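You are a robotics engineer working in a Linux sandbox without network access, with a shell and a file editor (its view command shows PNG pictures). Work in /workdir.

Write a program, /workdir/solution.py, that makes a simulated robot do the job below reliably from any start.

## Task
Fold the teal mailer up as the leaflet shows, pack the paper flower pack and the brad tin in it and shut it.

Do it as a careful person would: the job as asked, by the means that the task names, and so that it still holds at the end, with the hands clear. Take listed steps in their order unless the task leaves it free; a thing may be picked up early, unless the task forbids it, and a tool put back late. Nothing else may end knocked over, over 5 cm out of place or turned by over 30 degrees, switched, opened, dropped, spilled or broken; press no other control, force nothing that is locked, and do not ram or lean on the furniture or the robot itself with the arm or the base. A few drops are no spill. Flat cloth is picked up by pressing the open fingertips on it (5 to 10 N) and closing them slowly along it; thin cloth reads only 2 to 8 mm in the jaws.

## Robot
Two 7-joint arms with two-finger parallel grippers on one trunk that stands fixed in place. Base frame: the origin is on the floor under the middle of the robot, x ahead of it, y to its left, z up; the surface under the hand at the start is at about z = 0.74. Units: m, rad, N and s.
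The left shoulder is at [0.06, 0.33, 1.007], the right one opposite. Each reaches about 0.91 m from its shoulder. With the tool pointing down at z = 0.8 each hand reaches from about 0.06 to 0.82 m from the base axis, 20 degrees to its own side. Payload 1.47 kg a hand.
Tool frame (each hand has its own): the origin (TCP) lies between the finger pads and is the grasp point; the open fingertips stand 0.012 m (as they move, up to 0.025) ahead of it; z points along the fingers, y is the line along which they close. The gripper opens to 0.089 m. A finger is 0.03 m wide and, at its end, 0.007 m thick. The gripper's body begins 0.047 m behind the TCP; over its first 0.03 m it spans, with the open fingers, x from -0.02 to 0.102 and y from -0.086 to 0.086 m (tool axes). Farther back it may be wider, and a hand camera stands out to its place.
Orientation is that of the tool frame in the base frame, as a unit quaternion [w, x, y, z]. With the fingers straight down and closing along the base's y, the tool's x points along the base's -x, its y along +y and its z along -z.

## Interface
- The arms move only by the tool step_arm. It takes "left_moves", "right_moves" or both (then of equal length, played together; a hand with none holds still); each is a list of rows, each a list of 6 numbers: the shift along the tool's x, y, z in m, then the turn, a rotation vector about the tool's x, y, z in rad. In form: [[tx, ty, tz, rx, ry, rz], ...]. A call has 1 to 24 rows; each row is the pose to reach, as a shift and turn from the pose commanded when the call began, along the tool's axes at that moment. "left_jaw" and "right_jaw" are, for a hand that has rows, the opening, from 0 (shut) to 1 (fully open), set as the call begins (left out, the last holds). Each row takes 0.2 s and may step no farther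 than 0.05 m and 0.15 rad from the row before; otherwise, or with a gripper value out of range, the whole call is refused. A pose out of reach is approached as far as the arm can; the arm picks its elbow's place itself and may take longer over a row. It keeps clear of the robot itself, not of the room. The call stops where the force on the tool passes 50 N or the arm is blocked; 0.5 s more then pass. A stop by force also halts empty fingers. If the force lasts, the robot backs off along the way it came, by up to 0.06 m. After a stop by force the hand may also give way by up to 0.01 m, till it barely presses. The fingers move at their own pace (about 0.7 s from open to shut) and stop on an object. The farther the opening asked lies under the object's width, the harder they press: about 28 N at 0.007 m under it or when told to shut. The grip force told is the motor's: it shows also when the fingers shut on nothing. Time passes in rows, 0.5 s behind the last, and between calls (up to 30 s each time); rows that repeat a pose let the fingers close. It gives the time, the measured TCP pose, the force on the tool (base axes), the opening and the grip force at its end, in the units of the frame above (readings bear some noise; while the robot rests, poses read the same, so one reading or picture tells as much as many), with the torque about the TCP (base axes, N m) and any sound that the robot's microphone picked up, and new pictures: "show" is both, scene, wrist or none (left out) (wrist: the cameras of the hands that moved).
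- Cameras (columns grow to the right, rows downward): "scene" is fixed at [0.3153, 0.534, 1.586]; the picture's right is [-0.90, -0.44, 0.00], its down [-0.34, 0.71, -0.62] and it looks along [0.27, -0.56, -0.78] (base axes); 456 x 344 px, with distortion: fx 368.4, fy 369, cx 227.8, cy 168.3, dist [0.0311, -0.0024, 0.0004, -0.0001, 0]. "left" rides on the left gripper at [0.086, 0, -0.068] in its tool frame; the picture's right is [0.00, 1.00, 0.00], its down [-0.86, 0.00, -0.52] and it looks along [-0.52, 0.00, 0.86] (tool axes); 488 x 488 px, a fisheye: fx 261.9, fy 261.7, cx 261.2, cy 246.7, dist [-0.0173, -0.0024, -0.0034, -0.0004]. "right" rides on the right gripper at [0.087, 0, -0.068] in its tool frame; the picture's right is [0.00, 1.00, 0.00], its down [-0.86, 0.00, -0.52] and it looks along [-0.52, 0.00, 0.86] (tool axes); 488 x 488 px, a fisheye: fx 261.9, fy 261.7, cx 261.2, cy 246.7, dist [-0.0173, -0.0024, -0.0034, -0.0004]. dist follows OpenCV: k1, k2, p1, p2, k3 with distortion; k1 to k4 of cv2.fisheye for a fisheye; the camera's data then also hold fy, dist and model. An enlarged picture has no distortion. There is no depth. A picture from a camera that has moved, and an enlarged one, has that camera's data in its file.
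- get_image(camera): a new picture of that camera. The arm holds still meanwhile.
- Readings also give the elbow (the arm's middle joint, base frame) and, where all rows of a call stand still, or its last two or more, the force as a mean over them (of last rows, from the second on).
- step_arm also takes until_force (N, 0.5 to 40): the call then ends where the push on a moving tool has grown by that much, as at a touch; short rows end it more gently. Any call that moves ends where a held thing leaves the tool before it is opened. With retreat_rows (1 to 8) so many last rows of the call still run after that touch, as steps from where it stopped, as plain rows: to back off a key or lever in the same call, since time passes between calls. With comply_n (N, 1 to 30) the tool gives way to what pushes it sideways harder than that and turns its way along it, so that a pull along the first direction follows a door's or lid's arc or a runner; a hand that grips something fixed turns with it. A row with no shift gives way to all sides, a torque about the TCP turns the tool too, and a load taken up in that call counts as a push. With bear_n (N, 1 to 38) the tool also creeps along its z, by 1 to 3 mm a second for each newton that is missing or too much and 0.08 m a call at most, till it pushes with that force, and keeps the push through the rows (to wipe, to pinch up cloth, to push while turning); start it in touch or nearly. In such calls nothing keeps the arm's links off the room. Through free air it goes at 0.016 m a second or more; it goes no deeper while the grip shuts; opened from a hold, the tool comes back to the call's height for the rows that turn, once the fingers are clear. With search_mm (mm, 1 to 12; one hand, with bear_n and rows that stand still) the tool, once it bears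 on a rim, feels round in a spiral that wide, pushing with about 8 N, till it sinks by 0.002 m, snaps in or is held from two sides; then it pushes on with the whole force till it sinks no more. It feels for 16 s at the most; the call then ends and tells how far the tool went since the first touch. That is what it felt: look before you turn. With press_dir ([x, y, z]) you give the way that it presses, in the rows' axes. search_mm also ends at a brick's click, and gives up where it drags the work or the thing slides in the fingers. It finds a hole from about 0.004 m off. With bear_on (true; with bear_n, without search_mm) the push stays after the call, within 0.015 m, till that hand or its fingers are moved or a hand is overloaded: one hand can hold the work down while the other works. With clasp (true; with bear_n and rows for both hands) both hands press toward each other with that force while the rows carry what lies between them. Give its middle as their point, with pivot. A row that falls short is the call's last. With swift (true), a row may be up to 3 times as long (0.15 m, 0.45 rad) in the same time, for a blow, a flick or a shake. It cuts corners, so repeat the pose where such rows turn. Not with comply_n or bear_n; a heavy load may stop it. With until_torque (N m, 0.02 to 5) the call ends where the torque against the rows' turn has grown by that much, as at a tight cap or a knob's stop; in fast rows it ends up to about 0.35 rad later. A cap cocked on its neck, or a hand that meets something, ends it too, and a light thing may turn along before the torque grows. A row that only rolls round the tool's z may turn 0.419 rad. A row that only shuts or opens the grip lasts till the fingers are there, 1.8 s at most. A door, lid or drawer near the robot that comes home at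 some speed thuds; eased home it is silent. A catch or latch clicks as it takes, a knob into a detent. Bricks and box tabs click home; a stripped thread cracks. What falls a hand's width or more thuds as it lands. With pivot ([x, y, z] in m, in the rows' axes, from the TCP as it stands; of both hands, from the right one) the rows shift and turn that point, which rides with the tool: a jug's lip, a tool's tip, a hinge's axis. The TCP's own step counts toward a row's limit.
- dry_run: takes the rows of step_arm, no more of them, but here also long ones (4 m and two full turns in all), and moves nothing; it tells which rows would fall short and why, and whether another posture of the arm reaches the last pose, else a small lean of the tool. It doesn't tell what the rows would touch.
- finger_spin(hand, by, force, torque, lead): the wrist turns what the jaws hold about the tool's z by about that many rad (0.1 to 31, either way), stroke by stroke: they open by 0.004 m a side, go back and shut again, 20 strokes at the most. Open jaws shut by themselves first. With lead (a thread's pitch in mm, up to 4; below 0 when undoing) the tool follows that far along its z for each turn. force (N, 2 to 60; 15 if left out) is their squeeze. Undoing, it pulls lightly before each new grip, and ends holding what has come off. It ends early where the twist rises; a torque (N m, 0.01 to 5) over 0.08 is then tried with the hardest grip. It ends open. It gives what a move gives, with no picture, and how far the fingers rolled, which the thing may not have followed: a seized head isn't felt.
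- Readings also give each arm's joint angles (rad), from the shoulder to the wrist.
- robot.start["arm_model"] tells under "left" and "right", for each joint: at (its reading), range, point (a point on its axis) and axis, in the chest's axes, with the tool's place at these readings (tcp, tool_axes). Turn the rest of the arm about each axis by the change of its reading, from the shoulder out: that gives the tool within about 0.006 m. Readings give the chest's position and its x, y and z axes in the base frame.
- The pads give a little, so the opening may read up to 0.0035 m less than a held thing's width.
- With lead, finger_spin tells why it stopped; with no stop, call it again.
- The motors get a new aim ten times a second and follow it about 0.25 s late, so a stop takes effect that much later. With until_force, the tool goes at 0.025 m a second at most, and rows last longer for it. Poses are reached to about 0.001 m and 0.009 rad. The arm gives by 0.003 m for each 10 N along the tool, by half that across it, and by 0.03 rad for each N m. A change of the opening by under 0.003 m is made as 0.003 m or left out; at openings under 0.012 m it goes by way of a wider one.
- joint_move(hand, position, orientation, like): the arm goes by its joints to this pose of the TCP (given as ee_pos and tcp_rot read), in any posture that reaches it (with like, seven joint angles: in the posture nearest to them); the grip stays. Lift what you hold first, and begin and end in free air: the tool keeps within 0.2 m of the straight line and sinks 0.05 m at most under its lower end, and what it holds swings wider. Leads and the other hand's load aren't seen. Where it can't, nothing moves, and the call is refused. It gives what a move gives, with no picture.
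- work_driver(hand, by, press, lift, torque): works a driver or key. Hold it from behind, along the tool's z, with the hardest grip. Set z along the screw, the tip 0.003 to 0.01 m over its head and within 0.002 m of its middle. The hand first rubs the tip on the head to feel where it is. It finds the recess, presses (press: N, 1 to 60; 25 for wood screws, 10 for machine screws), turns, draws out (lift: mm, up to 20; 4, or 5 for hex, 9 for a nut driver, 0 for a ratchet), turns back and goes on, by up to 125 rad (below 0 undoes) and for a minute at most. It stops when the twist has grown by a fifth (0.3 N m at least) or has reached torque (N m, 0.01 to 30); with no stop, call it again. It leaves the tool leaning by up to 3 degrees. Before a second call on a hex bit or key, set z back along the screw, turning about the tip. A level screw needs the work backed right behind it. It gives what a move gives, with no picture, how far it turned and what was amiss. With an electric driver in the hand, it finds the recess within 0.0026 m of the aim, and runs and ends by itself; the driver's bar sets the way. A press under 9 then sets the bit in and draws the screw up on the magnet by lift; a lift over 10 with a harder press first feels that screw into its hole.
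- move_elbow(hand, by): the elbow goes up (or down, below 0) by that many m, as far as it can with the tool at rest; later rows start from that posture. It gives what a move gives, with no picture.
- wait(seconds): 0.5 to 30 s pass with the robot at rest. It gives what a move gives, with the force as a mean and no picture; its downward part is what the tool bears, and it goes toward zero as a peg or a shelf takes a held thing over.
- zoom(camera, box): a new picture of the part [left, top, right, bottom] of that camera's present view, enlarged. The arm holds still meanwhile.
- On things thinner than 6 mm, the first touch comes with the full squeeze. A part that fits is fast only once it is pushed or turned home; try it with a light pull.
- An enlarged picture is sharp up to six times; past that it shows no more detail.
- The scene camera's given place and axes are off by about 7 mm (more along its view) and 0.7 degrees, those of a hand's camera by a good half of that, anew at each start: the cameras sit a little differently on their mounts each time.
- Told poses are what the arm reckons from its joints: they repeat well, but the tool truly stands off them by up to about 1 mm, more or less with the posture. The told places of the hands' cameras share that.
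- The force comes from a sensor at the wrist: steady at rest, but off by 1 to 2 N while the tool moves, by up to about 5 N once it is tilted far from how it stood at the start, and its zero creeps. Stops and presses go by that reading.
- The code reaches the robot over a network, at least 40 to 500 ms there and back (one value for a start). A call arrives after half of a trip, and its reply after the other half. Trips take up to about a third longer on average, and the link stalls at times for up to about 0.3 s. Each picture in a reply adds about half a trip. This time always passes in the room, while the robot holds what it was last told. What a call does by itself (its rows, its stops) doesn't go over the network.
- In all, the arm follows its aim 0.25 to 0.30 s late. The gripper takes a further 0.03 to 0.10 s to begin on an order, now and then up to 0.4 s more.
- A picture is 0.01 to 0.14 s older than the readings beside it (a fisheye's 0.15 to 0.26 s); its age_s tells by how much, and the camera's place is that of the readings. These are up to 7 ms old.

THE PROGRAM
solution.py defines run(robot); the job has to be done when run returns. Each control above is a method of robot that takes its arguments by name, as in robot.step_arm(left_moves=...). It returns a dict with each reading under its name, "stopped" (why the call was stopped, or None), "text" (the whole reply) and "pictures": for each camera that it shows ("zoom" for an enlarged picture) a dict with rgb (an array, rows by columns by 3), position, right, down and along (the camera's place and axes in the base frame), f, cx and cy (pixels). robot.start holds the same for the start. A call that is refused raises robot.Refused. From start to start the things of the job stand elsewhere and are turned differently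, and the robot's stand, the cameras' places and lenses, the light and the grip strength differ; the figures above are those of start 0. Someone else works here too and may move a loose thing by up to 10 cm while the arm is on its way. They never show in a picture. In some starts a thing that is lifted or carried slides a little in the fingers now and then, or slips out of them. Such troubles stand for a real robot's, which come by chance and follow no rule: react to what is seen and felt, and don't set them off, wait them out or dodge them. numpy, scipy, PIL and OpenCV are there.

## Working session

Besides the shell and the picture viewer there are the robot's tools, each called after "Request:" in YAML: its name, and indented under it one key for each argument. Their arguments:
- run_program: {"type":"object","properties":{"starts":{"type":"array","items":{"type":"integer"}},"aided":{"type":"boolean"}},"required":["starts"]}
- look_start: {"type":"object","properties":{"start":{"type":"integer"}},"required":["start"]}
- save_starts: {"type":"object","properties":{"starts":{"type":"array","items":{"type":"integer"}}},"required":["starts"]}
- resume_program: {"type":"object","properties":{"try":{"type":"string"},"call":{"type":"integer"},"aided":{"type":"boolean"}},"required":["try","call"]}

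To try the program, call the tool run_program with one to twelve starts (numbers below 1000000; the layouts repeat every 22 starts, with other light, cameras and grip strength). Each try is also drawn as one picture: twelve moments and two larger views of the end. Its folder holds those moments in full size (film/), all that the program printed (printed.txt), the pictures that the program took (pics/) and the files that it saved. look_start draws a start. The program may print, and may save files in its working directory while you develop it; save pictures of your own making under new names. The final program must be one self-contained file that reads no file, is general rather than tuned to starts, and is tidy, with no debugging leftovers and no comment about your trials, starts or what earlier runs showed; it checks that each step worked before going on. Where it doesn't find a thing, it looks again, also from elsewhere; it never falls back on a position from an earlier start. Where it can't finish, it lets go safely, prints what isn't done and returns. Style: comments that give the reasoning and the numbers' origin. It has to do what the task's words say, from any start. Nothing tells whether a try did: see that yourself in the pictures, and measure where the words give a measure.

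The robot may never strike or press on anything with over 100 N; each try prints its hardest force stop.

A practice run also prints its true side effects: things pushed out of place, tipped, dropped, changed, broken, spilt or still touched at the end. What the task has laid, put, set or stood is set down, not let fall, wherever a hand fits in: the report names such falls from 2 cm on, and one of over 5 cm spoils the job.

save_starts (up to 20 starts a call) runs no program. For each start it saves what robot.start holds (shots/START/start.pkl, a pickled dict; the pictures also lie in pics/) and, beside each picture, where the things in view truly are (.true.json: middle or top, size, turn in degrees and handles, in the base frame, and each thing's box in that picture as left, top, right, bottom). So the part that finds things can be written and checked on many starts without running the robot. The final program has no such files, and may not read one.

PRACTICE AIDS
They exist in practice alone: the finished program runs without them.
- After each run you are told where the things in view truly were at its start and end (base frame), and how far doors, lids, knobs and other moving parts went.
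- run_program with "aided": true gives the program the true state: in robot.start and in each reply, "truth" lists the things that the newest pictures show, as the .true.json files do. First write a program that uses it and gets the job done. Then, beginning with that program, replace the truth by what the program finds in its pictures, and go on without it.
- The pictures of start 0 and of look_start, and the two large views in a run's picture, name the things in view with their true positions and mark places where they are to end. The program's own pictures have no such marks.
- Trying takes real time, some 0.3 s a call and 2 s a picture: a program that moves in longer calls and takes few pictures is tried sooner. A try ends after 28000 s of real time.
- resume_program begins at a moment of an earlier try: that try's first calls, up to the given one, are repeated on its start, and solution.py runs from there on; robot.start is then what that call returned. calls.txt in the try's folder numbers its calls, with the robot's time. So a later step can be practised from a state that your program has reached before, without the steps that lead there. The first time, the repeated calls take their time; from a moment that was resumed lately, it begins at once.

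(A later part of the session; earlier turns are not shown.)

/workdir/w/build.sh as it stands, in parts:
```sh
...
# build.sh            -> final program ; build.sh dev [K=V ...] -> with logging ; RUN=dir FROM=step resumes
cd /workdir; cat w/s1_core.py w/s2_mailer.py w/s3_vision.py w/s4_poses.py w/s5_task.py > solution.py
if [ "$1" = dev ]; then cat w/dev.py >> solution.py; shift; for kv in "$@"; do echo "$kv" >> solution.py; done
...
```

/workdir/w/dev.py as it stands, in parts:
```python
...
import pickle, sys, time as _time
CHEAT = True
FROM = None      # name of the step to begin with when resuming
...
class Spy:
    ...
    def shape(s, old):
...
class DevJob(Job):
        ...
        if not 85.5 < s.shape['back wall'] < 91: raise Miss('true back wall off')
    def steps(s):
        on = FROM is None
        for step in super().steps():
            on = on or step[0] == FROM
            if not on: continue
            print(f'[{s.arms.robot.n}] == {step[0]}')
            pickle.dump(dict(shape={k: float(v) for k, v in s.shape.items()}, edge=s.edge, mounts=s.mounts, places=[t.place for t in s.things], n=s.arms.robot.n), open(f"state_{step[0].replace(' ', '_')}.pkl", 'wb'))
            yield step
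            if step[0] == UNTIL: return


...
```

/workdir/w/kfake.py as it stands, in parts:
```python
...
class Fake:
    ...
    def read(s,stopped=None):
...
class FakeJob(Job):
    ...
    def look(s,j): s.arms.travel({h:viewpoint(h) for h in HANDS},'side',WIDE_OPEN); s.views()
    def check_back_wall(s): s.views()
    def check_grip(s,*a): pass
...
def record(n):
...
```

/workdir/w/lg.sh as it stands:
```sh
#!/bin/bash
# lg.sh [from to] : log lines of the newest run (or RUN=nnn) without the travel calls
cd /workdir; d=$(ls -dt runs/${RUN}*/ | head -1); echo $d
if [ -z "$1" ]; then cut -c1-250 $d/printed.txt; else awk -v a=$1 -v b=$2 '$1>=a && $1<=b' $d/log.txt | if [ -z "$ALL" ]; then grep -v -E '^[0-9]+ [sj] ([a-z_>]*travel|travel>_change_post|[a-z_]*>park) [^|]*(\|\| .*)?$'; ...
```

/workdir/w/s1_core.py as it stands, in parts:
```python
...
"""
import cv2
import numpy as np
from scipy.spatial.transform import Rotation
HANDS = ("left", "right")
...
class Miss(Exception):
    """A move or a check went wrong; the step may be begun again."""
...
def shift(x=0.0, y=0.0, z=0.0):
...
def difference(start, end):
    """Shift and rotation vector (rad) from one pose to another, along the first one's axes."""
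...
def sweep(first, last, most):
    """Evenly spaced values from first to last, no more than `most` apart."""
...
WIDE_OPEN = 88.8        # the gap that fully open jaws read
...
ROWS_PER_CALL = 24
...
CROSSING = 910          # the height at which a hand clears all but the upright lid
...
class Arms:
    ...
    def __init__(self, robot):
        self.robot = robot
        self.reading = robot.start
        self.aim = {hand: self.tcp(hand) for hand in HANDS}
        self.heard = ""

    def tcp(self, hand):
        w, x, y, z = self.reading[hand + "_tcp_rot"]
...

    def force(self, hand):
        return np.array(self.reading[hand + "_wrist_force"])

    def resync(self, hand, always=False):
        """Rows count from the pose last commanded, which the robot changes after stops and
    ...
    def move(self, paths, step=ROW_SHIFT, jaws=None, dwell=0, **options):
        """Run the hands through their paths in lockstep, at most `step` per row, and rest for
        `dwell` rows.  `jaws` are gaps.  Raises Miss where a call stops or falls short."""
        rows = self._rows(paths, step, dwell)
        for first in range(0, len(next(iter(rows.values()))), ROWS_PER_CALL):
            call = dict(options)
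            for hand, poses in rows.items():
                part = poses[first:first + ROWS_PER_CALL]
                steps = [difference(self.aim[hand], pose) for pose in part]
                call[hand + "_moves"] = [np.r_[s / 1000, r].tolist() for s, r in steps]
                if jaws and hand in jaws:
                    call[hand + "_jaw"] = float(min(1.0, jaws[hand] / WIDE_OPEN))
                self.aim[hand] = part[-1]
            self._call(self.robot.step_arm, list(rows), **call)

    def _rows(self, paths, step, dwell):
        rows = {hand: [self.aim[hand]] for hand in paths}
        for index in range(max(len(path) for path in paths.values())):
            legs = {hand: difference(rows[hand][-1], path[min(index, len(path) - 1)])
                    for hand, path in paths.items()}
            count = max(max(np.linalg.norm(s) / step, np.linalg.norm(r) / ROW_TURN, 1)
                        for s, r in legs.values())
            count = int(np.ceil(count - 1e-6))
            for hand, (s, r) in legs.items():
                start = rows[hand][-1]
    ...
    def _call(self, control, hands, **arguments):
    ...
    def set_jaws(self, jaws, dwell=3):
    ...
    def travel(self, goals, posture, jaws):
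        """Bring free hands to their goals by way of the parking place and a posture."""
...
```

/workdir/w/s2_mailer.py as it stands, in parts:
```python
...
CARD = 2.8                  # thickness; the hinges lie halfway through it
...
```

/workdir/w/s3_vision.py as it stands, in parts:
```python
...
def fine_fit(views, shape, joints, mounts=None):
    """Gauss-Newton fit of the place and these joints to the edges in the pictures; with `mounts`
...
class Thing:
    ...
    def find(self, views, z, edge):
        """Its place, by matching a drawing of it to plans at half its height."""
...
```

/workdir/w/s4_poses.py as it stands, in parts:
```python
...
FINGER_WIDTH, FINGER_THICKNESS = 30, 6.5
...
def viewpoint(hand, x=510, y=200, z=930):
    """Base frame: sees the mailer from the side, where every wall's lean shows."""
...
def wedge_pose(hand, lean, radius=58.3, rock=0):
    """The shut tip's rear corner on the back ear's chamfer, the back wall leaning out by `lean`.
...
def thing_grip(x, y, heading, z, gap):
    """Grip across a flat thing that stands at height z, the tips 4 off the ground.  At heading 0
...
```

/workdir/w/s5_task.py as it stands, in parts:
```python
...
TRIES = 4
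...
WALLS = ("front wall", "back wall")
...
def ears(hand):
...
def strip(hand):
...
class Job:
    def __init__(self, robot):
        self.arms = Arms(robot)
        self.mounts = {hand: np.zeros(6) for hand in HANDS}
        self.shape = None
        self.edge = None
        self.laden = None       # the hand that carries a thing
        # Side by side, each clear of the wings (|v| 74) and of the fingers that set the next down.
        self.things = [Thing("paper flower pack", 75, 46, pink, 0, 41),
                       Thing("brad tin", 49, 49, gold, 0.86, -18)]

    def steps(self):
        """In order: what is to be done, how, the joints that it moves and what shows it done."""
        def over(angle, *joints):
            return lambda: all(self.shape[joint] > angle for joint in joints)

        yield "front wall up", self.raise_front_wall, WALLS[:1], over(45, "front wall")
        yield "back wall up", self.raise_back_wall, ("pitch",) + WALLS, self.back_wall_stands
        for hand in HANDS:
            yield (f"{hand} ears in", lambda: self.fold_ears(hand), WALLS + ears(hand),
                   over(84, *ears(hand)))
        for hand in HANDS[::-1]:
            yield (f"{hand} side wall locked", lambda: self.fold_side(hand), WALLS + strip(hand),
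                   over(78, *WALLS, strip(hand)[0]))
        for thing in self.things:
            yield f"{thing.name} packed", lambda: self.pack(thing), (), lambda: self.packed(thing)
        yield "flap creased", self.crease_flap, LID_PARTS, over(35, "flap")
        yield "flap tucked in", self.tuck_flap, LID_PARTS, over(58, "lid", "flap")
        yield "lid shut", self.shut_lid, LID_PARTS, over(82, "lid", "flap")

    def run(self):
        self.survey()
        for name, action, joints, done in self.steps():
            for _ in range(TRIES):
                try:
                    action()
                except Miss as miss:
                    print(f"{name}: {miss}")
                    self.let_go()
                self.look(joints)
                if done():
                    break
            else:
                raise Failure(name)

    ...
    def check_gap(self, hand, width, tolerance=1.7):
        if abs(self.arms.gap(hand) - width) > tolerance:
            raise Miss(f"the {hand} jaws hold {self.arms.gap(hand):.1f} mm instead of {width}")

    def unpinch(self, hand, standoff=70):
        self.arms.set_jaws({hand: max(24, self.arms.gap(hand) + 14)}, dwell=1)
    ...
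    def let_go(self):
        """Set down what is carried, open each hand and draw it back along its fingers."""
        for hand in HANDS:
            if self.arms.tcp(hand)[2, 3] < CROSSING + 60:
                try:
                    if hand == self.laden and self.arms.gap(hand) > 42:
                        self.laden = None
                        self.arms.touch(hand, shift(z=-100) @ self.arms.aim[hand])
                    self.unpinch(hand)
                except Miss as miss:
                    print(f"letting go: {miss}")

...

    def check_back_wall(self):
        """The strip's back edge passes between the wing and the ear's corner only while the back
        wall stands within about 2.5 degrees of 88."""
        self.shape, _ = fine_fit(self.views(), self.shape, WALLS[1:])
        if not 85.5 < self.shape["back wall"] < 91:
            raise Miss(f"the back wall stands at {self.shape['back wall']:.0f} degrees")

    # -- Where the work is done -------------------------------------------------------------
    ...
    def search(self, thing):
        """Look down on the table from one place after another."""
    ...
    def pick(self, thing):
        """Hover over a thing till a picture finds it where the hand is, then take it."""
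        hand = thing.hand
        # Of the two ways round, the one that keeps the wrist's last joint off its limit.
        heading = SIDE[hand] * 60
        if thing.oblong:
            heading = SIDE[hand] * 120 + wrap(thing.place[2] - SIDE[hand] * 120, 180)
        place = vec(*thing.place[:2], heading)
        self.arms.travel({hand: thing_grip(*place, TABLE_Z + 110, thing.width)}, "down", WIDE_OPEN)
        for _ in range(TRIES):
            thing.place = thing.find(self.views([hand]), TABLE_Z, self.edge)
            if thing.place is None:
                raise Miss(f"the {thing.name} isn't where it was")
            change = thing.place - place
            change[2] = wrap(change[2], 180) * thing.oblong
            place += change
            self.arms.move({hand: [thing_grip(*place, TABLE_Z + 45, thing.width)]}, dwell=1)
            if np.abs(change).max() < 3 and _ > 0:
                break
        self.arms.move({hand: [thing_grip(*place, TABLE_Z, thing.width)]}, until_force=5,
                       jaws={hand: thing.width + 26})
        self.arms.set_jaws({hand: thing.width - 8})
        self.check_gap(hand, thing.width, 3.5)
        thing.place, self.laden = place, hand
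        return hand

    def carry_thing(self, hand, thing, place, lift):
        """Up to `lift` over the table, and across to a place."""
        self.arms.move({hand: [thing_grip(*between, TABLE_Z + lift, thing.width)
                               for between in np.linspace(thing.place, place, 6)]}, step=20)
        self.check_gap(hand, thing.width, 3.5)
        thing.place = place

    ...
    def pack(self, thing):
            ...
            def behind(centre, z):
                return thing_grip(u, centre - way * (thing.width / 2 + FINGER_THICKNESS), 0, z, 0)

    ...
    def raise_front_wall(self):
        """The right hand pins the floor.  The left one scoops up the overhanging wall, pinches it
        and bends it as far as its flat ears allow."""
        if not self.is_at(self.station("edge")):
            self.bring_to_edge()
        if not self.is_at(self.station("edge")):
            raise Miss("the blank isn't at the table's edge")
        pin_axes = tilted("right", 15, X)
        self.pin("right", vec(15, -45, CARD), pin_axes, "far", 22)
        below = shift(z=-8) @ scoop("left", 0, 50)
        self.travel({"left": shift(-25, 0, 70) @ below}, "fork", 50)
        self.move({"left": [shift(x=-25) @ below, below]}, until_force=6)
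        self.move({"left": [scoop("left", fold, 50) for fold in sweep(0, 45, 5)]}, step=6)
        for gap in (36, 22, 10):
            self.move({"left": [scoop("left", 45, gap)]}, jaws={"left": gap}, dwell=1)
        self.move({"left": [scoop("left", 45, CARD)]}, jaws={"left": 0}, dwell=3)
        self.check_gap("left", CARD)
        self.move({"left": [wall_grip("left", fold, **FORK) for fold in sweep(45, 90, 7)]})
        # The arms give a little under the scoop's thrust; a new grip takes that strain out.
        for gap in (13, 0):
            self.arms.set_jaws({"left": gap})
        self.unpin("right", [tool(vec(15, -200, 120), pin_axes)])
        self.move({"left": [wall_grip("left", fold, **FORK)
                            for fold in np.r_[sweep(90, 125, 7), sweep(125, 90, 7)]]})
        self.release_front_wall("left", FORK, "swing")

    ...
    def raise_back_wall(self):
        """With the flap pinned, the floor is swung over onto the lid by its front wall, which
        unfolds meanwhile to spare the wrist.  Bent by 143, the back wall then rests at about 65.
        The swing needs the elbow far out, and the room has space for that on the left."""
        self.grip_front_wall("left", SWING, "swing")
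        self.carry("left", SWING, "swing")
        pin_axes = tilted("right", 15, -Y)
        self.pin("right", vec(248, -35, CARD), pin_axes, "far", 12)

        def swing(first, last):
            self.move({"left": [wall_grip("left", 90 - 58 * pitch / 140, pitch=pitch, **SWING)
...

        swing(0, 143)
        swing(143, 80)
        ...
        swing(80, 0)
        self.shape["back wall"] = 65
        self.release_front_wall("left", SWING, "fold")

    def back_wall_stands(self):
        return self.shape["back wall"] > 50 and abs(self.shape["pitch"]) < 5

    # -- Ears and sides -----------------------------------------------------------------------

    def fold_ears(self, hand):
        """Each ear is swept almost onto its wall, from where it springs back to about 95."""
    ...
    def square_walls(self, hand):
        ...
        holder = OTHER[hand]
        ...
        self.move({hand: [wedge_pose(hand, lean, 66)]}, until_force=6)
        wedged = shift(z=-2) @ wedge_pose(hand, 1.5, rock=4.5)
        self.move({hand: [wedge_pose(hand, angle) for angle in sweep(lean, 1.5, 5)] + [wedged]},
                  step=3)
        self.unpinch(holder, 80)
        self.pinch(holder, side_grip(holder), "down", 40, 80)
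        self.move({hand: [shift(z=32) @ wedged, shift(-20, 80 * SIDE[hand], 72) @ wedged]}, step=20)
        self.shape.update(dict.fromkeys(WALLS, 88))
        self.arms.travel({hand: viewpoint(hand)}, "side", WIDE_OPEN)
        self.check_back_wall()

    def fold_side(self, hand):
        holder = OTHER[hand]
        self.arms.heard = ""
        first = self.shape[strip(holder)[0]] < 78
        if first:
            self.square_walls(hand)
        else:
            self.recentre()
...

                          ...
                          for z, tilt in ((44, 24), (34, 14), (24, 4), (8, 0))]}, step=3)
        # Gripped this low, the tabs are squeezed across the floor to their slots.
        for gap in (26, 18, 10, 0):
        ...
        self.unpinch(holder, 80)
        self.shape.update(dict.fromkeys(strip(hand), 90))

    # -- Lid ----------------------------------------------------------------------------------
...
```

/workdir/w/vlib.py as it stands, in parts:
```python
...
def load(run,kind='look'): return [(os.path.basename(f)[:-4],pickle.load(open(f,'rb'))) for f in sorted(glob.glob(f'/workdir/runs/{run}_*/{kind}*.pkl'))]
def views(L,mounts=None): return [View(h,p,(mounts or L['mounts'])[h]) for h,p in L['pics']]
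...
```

View /workdir/runs/057_start0/film.png

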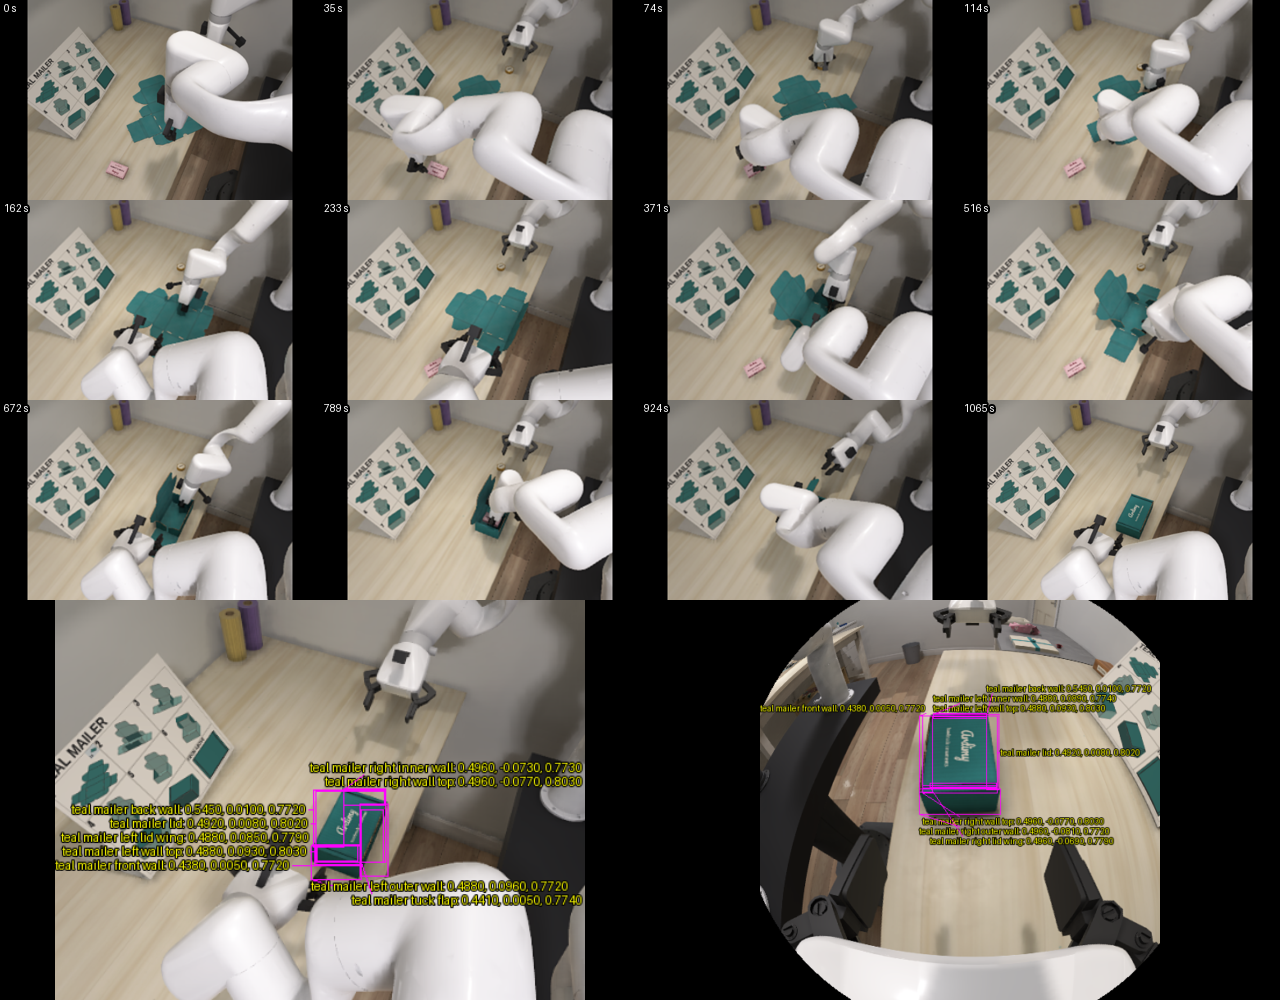

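```bash
cd /workdir && cat > w/t_wall.py <<'E'
from vlib import *
for d in sorted(glob.glob('/workdir/runs/0[4-9]*')):
    for f in sorted(glob.glob(d+'/look*.pkl')):
        L=pickle.load(open(f,'rb'))
        if L['kind']!='wall' or not L['true']: continue
        T=L['T']; V=views(L)[-2:]; out=f"{d[-11:]} {f[-7:-4]} true BW={T['back wall']['now']} lid={T['lid']['now']} flap={T['flap']['now']} est0={L['after']['back wall']:.1f}"
        for joints in (('back wall',),('back wall','lid'),('back wall','lid','flap'),('back wall','lid','flap','left wing','right wing')):
            s,m=fine_fit(V,L['before'],joints); out+=f" | {s['back wall']-T['back wall']['now']:+.1f} l{s['lid']:.1f} m{m:.2f}"
        print(out)
E
cd w && python3 t_wall.py; cd ..; RUN=057_start21 w/lg.sh 325 352
```

```text
045_start13 025 true BW=87.4 lid=2.2 flap=-1.2 est0=88.6 | +1.2 l0.0 m0.68 | -1.5 l3.9 m0.74 | -2.0 l5.4 m0.75 | -1.4 l4.1 m0.74
045_start13 033 true BW=87.4 lid=2.2 flap=-1.2 est0=87.0 | -0.4 l2.2 m0.61 | -1.6 l4.0 m0.61 | -1.7 l4.2 m0.61 | -1.3 l3.6 m0.61
/051_start9 122 true BW=88.7 lid=2.4 flap=-0.0 est0=89.8 | +1.1 l0.0 m0.71 | -1.8 l4.3 m0.75 | -2.0 l4.9 m0.75 | -1.9 l4.5 m0.76
/051_start9 136 true BW=88.6 lid=2.4 flap=-0.0 est0=90.4 | +1.8 l0.0 m0.64 | +0.9 l1.3 m0.66 | +0.7 l1.8 m0.65 | +0.8 l1.6 m0.66
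/057_start0 273 true BW=86.8 lid=2.0 flap=-0.0 est0=88.2 | +1.4 l0.0 m0.75 | -0.6 l3.0 m0.77 | -0.9 l3.6 m0.76 | -0.5 l2.8 m0.77
/057_start0 287 true BW=86.8 lid=2.0 flap=-0.0 est0=88.0 | +1.2 l0.0 m0.61 | -1.7 l4.0 m0.60 | -1.6 l3.8 m0.60 | -0.3 l2.2 m0.61
057_start19 242 true BW=89.3 lid=2.7 flap=-0.0 est0=90.9 | +1.6 l0.0 m0.71 | -1.2 l4.2 m0.77 | -1.4 l4.8 m0.77 | -1.1 l4.0 m0.76
057_start19 256 true BW=89.3 lid=2.7 flap=-0.0 est0=91.6 | +2.3 l0.0 m0.54 | -0.6 l4.0 m0.60 | -0.6 l4.2 m0.60 | +1.2 l1.9 m0.58
057_start21 276 true BW=86.4 lid=1.2 flap=-0.0 est0=87.5 | +1.1 l0.0 m0.81 | +0.0 l1.6 m0.82 | -0.2 l2.2 m0.82 | -0.4 l2.1 m0.82
057_start21 290 true BW=86.4 lid=1.2 flap=-0.0 est0=87.5 | +1.1 l0.0 m0.64 | -0.9 l3.0 m0.64 | -0.6 l2.2 m0.64 | -0.2 l1.7 m0.64
runs/057_start21/
325 s pinch>set_jaws R[-0.4 -85. 13.5] F[-0.4 0. 0.2] g9.6 e0.7 || M(495,0,1,t0) LFE=90 RIW=97 RWT=83 ROW=90 RBE=90 FW=89 RFE=90 BW=87 lid=1 LBE=90
335 s fold_side R[0.4 -88.6 14.6] F[-0.8 0.4 0.2] g9.2 e0.5 || M(496,-3,1,t15) LFE=90 RIW=97 RWT=83 ROW=90 RBE=90 FW=89 RFE=90 BW=88 lid=1
336 s fold_side L[-16.4 202.7 38.5] F[-2.2 -1.5 -1.1] g35.6 e0.5 || M(495,-3,1,t15) RIW=97 RWT=83 ROW=90 RBE=90 FW=89 RFE=90 BW=88 lid=1
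337 s fold_side L[-15.7 174.5 65.5] F[-2.5 -1.4 -1.9] g35.6 e0.3 R[0.7 -85.6 14.1] F[-0.3 -0.6 0.6] g9.2 e1.0 || M(496,0,1,t1) LFE=90 RIW=97 RWT=83 ROW=90 RBE=90 FW=89 RFE=90 LOW=43 LWT=7 LIW=6 BW=88
338 s fold_side L[-15.4 79.9 82.3] F[-1.6 -0.4 1.3] g36.0 e1.1 || M(496,-1,1,t0) LFE=90 RIW=97 RWT=83 ROW=90 RBE=90 FW=89 RFE=90 LOW=90 LWT=27 LIW=13 LBE=90
339 s fold_side L[-15.9 75.1 62.] F[-1.3 -1.4 2.1] g36.0 e0.8 || M(496,0,1,t0) LFE=90 RIW=97 RWT=83 ROW=90 RBE=90 FW=89 RFE=90 LOW=90 LWT=65 LIW=11 LBE=90
340 s fold_side L[-15.3 72.6 8.3] F[0.1 -0.3 3.7] g36.0 e0.9 || M(496,0,1,t0) LFE=90 RIW=97 RWT=83 ROW=90 RBE=90 FW=89 RFE=90 LOW=89 LWT=98 LIW=54 LBE=90
341 s fold_side L[-15.7 76.1 8.4] F[-0.3 -0.3 0.7] g28.0 e0.3 || M(496,0,1,t0) LFE=89 RIW=97 RWT=83 ROW=90 RBE=90 FW=89 RFE=90 LOW=89 LWT=97 LIW=64 LBE=90
342 s fold_side L[-15.2 79.9 8.9] F[-1.1 -0.5 2.8] g20.4 e1.0 || M(496,0,0,t0) LFE=89 RIW=97 RWT=83 ROW=90 RBE=90 FW=89 RFE=90 LOW=89 LWT=80 LIW=88 LBE=89
343 s fold_side L[-15.5 84.5 8.] F[-0.2 -0.5 0.6] g10.4 e0.9 | heard: click, click stopped in row 4 (left hand): the held thing left the tool; the commanded pose is now the measured one || M(496,0,1,t
344 s unpinch>set_jaws L[-15.5 84.6 7.9] F[-0.2 -0.3 0.6] g24.4 e0.1 || M(496,0,1,t0) LFE=90 RIW=97 RWT=83 ROW=90 RBE=90 FW=89 RFE=90 LOW=90 LWT=80 LIW=99 LBE=90
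345 s let_go>unpinch L[-15.7 84.7 78.] F[-0.4 -0.6 0.5] g24.4 e0.2 || M(496,0,1,t0) LFE=90 RIW=97 RWT=83 ROW=90 RBE=90 FW=89 RFE=90 LOW=90 LWT=80 LIW=99 LBE=90
346 s unpinch>set_jaws R[0.5 -85.4 13.8] F[-0.5 0.2 0.1] g24.4 e0.6 || M(496,0,1,t0) LFE=90 RIW=96 RWT=83 ROW=90 RBE=90 FW=89 RFE=90 LOW=90 LWT=80 LIW=99 LBE=90
347 s let_go>unpinch R[-13.1 -85.4 82.2] F[-0.6 0.1 0.1] g24.4 e0.7 || M(496,0,1,t0) LFE=90 RIW=96 RWT=83 ROW=90 RBE=90 RFE=90 LOW=90 LWT=80 LIW=99 LBE=90
```

```bash
cd /workdir && RUN=057_start21 W=190 w/lg.sh 248 276 | sed -E 's/ (LFE|RFE)=[0-9]+//g'; RUN=057_start0 W=190 w/lg.sh 245 273| sed -E 's/ (LFE|RFE)=[0-9]+//g'
```

```text
runs/057_start21/
248 s grip_front_w>pinch L[-70.9 45. 31.6] F[-1.9 -1.3 -0.4] g35.6 e0.4 || M(495,0,0,t0) RBE=92 FW=61 BW=60 LBE=94
249 s pinch>set_jaws L[-71. 45. 32.] F[-2.7 -0.3 2.8] g3.2 e0.4 || M(493,1,0,t0) RBE=92 FW=60 BW=60 LBE=94
250 s square_walls>grip_front_w L[-53.2 45.6 36.7] F[-1.2 -0.6 1.1] g3.2 e0.7 || M(494,1,1,t0) RBE=92 FW=90 BW=61 lid=1 LBE=94
251 s square_walls>carry L[-53.8 45. 36.6] F[-1.7 -0.5 2.8] g2.8 e0.5 || M(495,1,0,t0) RBE=92 FW=90 BW=61 lid=1 LBE=94
256 s fold_side>square_walls R[33.1 -82.8 72.6] F[-0.2 0.3 0.7] g0.0 e0.3 || M(495,1,0,t0) RBE=92 FW=90 BW=61 lid=1 LBE=94
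257 s fold_side>square_walls R[7.9 -80. 50.7] F[-2.2 0.1 9.4] g0.0 e5.6 || M(495,1,0,t0) RBE=95 FW=90 BW=86 lid=1 LBE=94
258 s unpinch>set_jaws L[-54. 45.1 36.1] F[-1.2 -0.8 -0.3] g24.0 e0.7 R[7.8 -80.2 50.7] F[-2.1 0.3 8.8] g0.0 e5.6 || M(495,1,0,t0) RBE=94 FW=90 BW=86 lid=1 LBE=94
259 s square_walls>unpinch L[-53.3 72.5 111.7] F[-1.7 -1.1 -0.5] g24.0 e0.3 R[7.9 -80.3 50.7] F[-2.1 -0.3 8.9] g0.0 e5.6 || M(495,1,0,t0) RBE=94 FW=90 BW=86 lid=1 LBE=94
268 s square_walls>pinch L[0.4 85.2 14.3] F[-0.9 -0.3 0.7] g40.0 e0.5 R[8.1 -80.4 50.7] F[-1.3 0.2 8.2] g0.0 e5.6 || M(495,1,0,t0) RBE=94 FW=90 BW=86 LBE=94
269 s pinch>set_jaws L[-0.1 85.4 14.3] F[-0.5 0.6 0.9] g3.2 e0.4 R[8.1 -80.4 50.7] F[-1.6 -0.1 8.9] g0.0 e5.6 || M(495,1,0,t0) RBE=94 FW=90 BW=86 LBE=91
270 s fold_side>square_walls R[-13.7 -161.6 117.2] F[-0.6 -0.1 0.] g0.0 e0.2 || M(495,0,0,t0) FW=90 BW=86 lid=1 LBE=90
runs/057_start0/
245 s grip_front_w>pinch L[-70.5 45.6 32.1] F[-0.1 -0.6 1.2] g35.6 e0.6 R[16.8 -200.1 189.7] F[-4.1 0.7 -4.7] g88.8 e0.3 || M(495,0,0,t0) RBE=92 BW=58 FW=61 LBE=92
246 s pinch>set_jaws L[-70.7 45.2 32.4] F[0.6 0. 3.6] g3.2 e0.5 R[16.8 -200.1 189.7] F[-4.1 0.7 -4.8] g88.8 e0.3 || M(493,0,0,t0) RBE=92 BW=58 FW=61 LBE=92
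247 s square_walls>grip_front_w L[-53.7 45.1 37.] F[-0.5 -0.5 3.4] g2.8 e0.6 R[16.6 -200.1 189.8] F[-3.8 0.5 -4.5] g88.8 e0.3 || M(493,0,0,t0) RBE=92 BW=60 lid=2 FW=90 LBE=92
248 s square_walls>carry L[-53.1 45.4 37.] F[-0.4 -0.1 4.2] g2.8 e0.8 R[14.8 -200. 189.8] F[-3.9 0.5 -4.6] g88.8 e0.3 || M(495,0,0,t0) RBE=92 BW=60 lid=2 FW=90 LBE=92
253 s fold_side>square_walls L[-52.7 45.4 37.] F[0. -0.7 4.1] g3.2 e1.0 R[34. -83.4 73.4] F[-1.1 0.3 -1.4] g0.0 e0.6 || M(496,0,0,t0) RBE=92 BW=60 lid=2 FW=90 LBE=92
254 s fold_side>square_walls R[8. -80.3 49.9] F[-1.8 -0.7 7.] g0.0 e4.9 || M(496,1,1,t0) RBE=94 BW=87 lid=2 FW=90 LBE=92
255 s unpinch>set_jaws L[-53.8 44.8 36.] F[0. -0.6 0.8] g24.0 e0.6 R[8. -80.3 49.8] F[-1.1 -0.2 6.5] g0.0 e4.8 || M(496,1,1,t0) RBE=94 BW=87 lid=2 FW=90 LBE=92
256 s square_walls>unpinch L[-53.7 73.1 111.7] F[0.2 -0.5 0.7] g24.0 e0.7 R[8. -80.4 49.8] F[-1.3 -0.4 6.5] g0.0 e4.8 || M(496,1,1,t0) RBE=94 BW=87 lid=2 FW=90 LBE=92
265 s square_walls>pinch L[0.2 85.6 14.3] F[-0.2 -0.5 0.8] g40.0 e0.7 R[8.1 -80.4 49.8] F[-1.1 -0.4 6.9] g0.0 e4.8 || M(496,1,1,t0) RBE=94 BW=87 FW=90 LBE=92
266 s pinch>set_jaws L[-0.1 85.6 14.5] F[-0.1 0. 0.7] g3.2 e0.8 R[8.1 -80.4 49.8] F[-1.1 -0.3 6.7] g0.0 e4.8 || M(496,1,1,t0) RBE=94 BW=87 FW=90 LBE=90
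267 s fold_side>square_walls R[-14.2 -161.9 117.] F[-0.7 0.1 -1.] g0.0 e0.7 || M(495,0,0,t0) BW=87 lid=2 FW=90 LBE=90
```

```bash
cd /workdir && python3 - <<'E'
import re
def sub(f, a, b, n=1):
    s=open(f).read(); assert s.count(a)>=1, (f,a); assert n==0 or s.count(a)==n,(f,a,s.count(a)); open(f,'w').write(s.replace(a,b))
c='w/s1_core.py'; t='w/s5_task.py'
sub(c,'''import cv2
import numpy''','''import re

import cv2
import numpy''')
sub(c,'''        self.heard = ""

    def tcp''','''        self.holding = set()        # the hands that have a checked grip on something
        self.heard = ""

    def tcp''')
sub(c,'''    def force(self, hand):
        return np.array(self.reading[hand + "_wrist_force"])

''','')
sub(c,'''        rows = self._rows(paths, step, dwell)
        for first in range(0, len(next(iter(rows.values()))), ROWS_PER_CALL):
            call = dict(options)
            for hand, poses in rows.items():
                part = poses[first:first + ROWS_PER_CALL]
                steps = [difference(self.aim[hand], pose) for pose in part]
                call[hand + "_moves"] = [np.r_[s / 1000, r].tolist() for s, r in steps]
                if jaws and hand in jaws:
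                    call[hand + "_jaw"] = float(min(1.0, jaws[hand] / WIDE_OPEN))
                self.aim[hand] = part[-1]
            self._call(self.robot.step_arm, list(rows), **call)
''','''        rows = self._rows(paths, step, dwell)
        for hand, gap in (jaws or {}).items():
            options[hand + "_jaw"] = float(min(1.0, gap / WIDE_OPEN))
            self.holding.discard(hand)
        first = 0
        while first < len(next(iter(rows.values()))):
            for hand, poses in rows.items():
                part = poses[first:first + ROWS_PER_CALL]
                steps = [difference(self.aim[hand], pose) for pose in part]
                options[hand + "_moves"] = [np.r_[s / 1000, r].tolist() for s, r in steps]
                self.aim[hand] = part[-1]
            try:
                self._call(self.robot.step_arm, list(rows), **options)
                first += ROWS_PER_CALL
            except Miss as miss:
                # The robot also stops when card that only lay between the pads snaps away.
                snap = re.search(r"row (\\d+) \\((\\w+) hand\\): the held thing left", str(miss))
                if not snap or snap[2] in self.holding:
                    raise
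                first += max(1, int(snap[1]) - 1)
''')
sub(t,'''        self.laden = None       # the hand that carries a thing
''','''        self.wall_trim = 0      # by how much the wedge has turned out to overshoot
''')
sub(t,'pink, 0, 41)','pink, 0, 44)')
sub(t,'''        def over(angle, *joints):
            return lambda: all(self.shape[joint] > angle for joint in joints)

        yield "front wall up", self.raise_front_wall, WALLS[:1], over(45, "front wall")
        yield "back wall up", self.raise_back_wall, ("pitch",) + WALLS, self.back_wall_stands
        for hand in HANDS:
            yield (f"{hand} ears in", lambda: self.fold_ears(hand), WALLS + ears(hand),
                   over(84, *ears(hand)))
        for hand in HANDS[::-1]:
            yield (f"{hand} side wall locked", lambda: self.fold_side(hand), WALLS + strip(hand),
                   over(78, *WALLS, strip(hand)[0]))
''','''        def within(least, most, *joints):
            return lambda: all(least < self.shape[joint] < most for joint in joints)

        # Till a side is locked, the lid's weight can tip the mailer over onto its back.
        loose = ("pitch",) + WALLS
        yield "front wall up", self.raise_front_wall, WALLS[:1], within(45, 110, "front wall")
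        yield "back wall up", self.raise_back_wall, loose, within(50, 110, "back wall")
        for hand in HANDS:
            yield (f"{hand} ears in", lambda: self.fold_ears(hand), loose + ears(hand),
                   within(84, 125, *ears(hand)))
        for hand in HANDS[::-1]:
            yield (f"{hand} side wall locked", lambda: self.fold_side(hand), loose + strip(hand),
                   within(78, 102, *WALLS, strip(hand)[0]))
''')
sub(t,'over(35, "flap")','within(35, 110, "flap")')
sub(t,'over(58, "lid", "flap")','within(58, 125, "lid", "flap")')
sub(t,'over(82, "lid", "flap")','within(82, 105, "lid", "flap")')
sub(t,'''
    def back_wall_stands(self):
        return self.shape["back wall"] > 50 and abs(self.shape["pitch"]) < 5
''','')
sub(t,'''instead of {width}")
''','''instead of {width}")
        self.arms.holding.add(hand)
''')
sub(t,'''        """Set down what is carried, open each hand and draw it back along its fingers."""
        for hand in HANDS:
            if self.arms.tcp(hand)[2, 3] < CROSSING + 60:
                try:
                    if hand == self.laden and self.arms.gap(hand) > 42:
                        self.laden = None
''','''        """Set down what is carried, open each hand and draw it back along its fingers.  A hand
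        that holds the mailer goes last, so that the other one can't drag it."""
        for hand in sorted(HANDS, key=lambda hand: hand in self.arms.holding):
            if self.arms.tcp(hand)[2, 3] < CROSSING + 60:
                try:
                    if hand in self.arms.holding and self.arms.gap(hand) > 42:
''')
sub(t,'thing.place, self.laden = place, hand','thing.place = place')
sub(t,'''        self.laden = None

''','''
''')
sub(t,'''    def check_back_wall(self):
        """The strip's back edge passes between the wing and the ear's corner only while the back
        wall stands within about 2.5 degrees of 88."""
        self.shape, _ = fine_fit(self.views(), self.shape, WALLS[1:])
        if not 85.5 < self.shape["back wall"] < 91:
            raise Miss(f"the back wall stands at {self.shape['back wall']:.0f} degrees")
''','''    def back_wall_error(self):
        """The strip's back edge passes between the wing and the ear's corner only while the back
        wall stands within about 2.5 degrees of 88."""
        self.shape, _ = fine_fit(self.views(), self.shape, WALLS[1:])
        return self.shape["back wall"] - 88
''')
sub(t,'''        for _ in range(TRIES):
            thing.place = thing.find(self.views([hand])''','''        for picture in range(TRIES):
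            thing.place = thing.find(self.views([hand])''')
sub(t,'if np.abs(change).max() < 3 and _ > 0:','if picture > 0 and np.abs(change).max() < 3:')
sub(t,'''                return thing_grip(u, centre - way * (thing.width / 2 + FINGER_THICKNESS), 0, z, 0)''',
'''                """At the height of the thing's top, each finger is 13 thick."""
                return thing_grip(u, centre - way * (thing.width / 2 + 13), 0, z, 0)''')
sub(t,'''            self.arms.set_jaws({"left": gap})
''','''            self.arms.set_jaws({"left": gap})
        self.check_gap("left", CARD)
''')
sub(t,'''        self.shape["back wall"] = 65
''','''        self.shape.update({"back wall": 65, "lid": 2})
''')
sub(t,'''        wedged = shift(z=-2) @ wedge_pose(hand, 1.5, rock=4.5)
        self.move({hand: [wedge_pose(hand, angle) for angle in sweep(lean, 1.5, 5)] + [wedged]},
                  step=3)
''','''        last = 1.5 + self.wall_trim
        wedged = shift(z=-2) @ wedge_pose(hand, last, rock=4.5)
        self.move({hand: [wedge_pose(hand, angle) for angle in sweep(lean, last, 5)] + [wedged]},
                  step=3)
''')
sub(t,'''        self.arms.travel({hand: viewpoint(hand)}, "side", WIDE_OPEN)
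        self.check_back_wall()
''','''        self.arms.travel({hand: viewpoint(hand)}, "side", WIDE_OPEN)
        error = self.back_wall_error()
        if abs(error) > 2.7:
            self.wall_trim = np.clip(self.wall_trim + error, -4, 4)
            raise Miss(f"the back wall stands {error:.0f} degrees off")
''')
sub(t,'''        if first:
            self.check_back_wall()
''','''        if first and abs(self.back_wall_error()) > 4:
            raise Miss("the ears have slid in the jaws")
''')
sub(t,'''        # Gripped this low''','''        self.shape.update(dict.fromkeys(strip(hand), 90))
        # Gripped this low''')
sub(t,'''        self.unpinch(holder, 80)
        self.shape.update(dict.fromkeys(strip(hand), 90))
''','''        self.unpinch(holder, 80)
''')
d='w/dev.py'
s=open(d).read()
a=s.index('    def check_back_wall(s):'); b=s.index('    def steps(s):')
s=s[:a]+'''    def back_wall_error(s):
        before = dict(s.shape); super().back_wall_error(); s.record('wall', before, WALLS[1:])
        return s.shape['back wall'] - 88
'''+s[b:]
s=s.replace('CHEAT = True','''CHEAT = False
_print = print
def print(*a, loud=False):
    with open('dev.txt', 'a') as fh: _print(*a, file=fh)
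    if not str(a[0]).startswith(('[', '  ')): _print(f'[{SPY.n}]', *a)''')
open(d,'w').write(s)
sub('w/lg.sh','printed.txt','dev.txt')
E
sed -n 1,40p w/kfake.py; w/build.sh dev
```

```text
"kinematic stand-in for the real program; records per-posture segments"
import sys,pickle,json,glob,inspect
SRC=''.join(open(f'/workdir/w/{f}.py').read() for f in ('s1_core','s2_mailer','s3_vision','s4_poses','s5_task'))
exec(compile(SRC,'prog','exec'))
np.set_printoptions(precision=2,suppress=True,linewidth=200)
MM=pickle.load(open('/workdir/shots/0/start.pkl','rb'))['arm_model']
MD={h:dict(p=np.array(m['point']),a=unit(np.array(m['axis'])),at=np.array(m['at']),tcp=np.array(m['tcp']),ax=np.array(m['tool_axes']).T) for h,m in MM.items()}
RG=np.array(MM['left']['range'])
def fk(h,q):
    m=MD[h]; R=np.eye(3); t=vec(0,0,1.007); P=np.empty((7,3)); A=np.empty((7,3))
    for i in range(7):
        p=m['p'][i]; a=m['a'][i]; P[i]=R@p+t; A[i]=R@a
        Q=cv2.Rodrigues(a*(q[i]-m['at'][i]))[0]; t=P[i]-R@(Q@p); R=R@Q
    return R@m['tcp']+t,R@m['ax'],P,A
def ik(h,T,q,it=40):
    q=np.array(q,float); p=T[:3,3]/1000; R=T[:3,:3]
    for k in range(it):
        x,Rt,P,A=fk(h,q); e=np.concatenate([p-x,0.3*cv2.Rodrigues(R@Rt.T)[0].ravel()]); n=np.linalg.norm(e)
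        if n<4e-4: break
        d=x-P; J=np.vstack([A[:,1]*d[:,2]-A[:,2]*d[:,1],A[:,2]*d[:,0]-A[:,0]*d[:,2],A[:,0]*d[:,1]-A[:,1]*d[:,0],0.3*A.T])
        dq=J.T@np.linalg.solve(J@J.T+1e-4*np.eye(6),e); q=q+dq*min(1,0.3/np.abs(dq).max())
    return q,n
def truth(n):
    T={}
    for f in glob.glob(f'/workdir/shots/{n}/pics/*.true.json'):
        j=json.load(open(f)); j=j['things'] if isinstance(j,dict) else j
        for t in j: T[t['name']]=t
    return T
EDGE=[379,435,383,431,436,328,433,385,337,438,334,339,435,386,434,437,436,388,384,433,339,341]
class Fake:
    class Refused(Exception): pass
    def __init__(s,n):
        s.st=pickle.load(open(f'/workdir/shots/{n}/start.pkl','rb')); s.n=0; s.t=0; s.g={h:.0888 for h in HANDS}
        a=Arms.__new__(Arms); a.reading=s.st; s.cmd={h:a.tcp(h) for h in HANDS}
        s.seg={h:dict(hand=h,name='start',like=s.st[h+'_joint angles'],poses=[s.cmd[h]],where=[''],t=[0]) for h in HANDS}; s.segs=list(s.seg.values())
        s.start=s.read()
    def read(s,stopped=None):
        r=dict(stopped=stopped,text='')
        for h in HANDS:
            x,y,z,w=Rotation.from_matrix(s.cmd[h][:3,:3]).as_quat()
```

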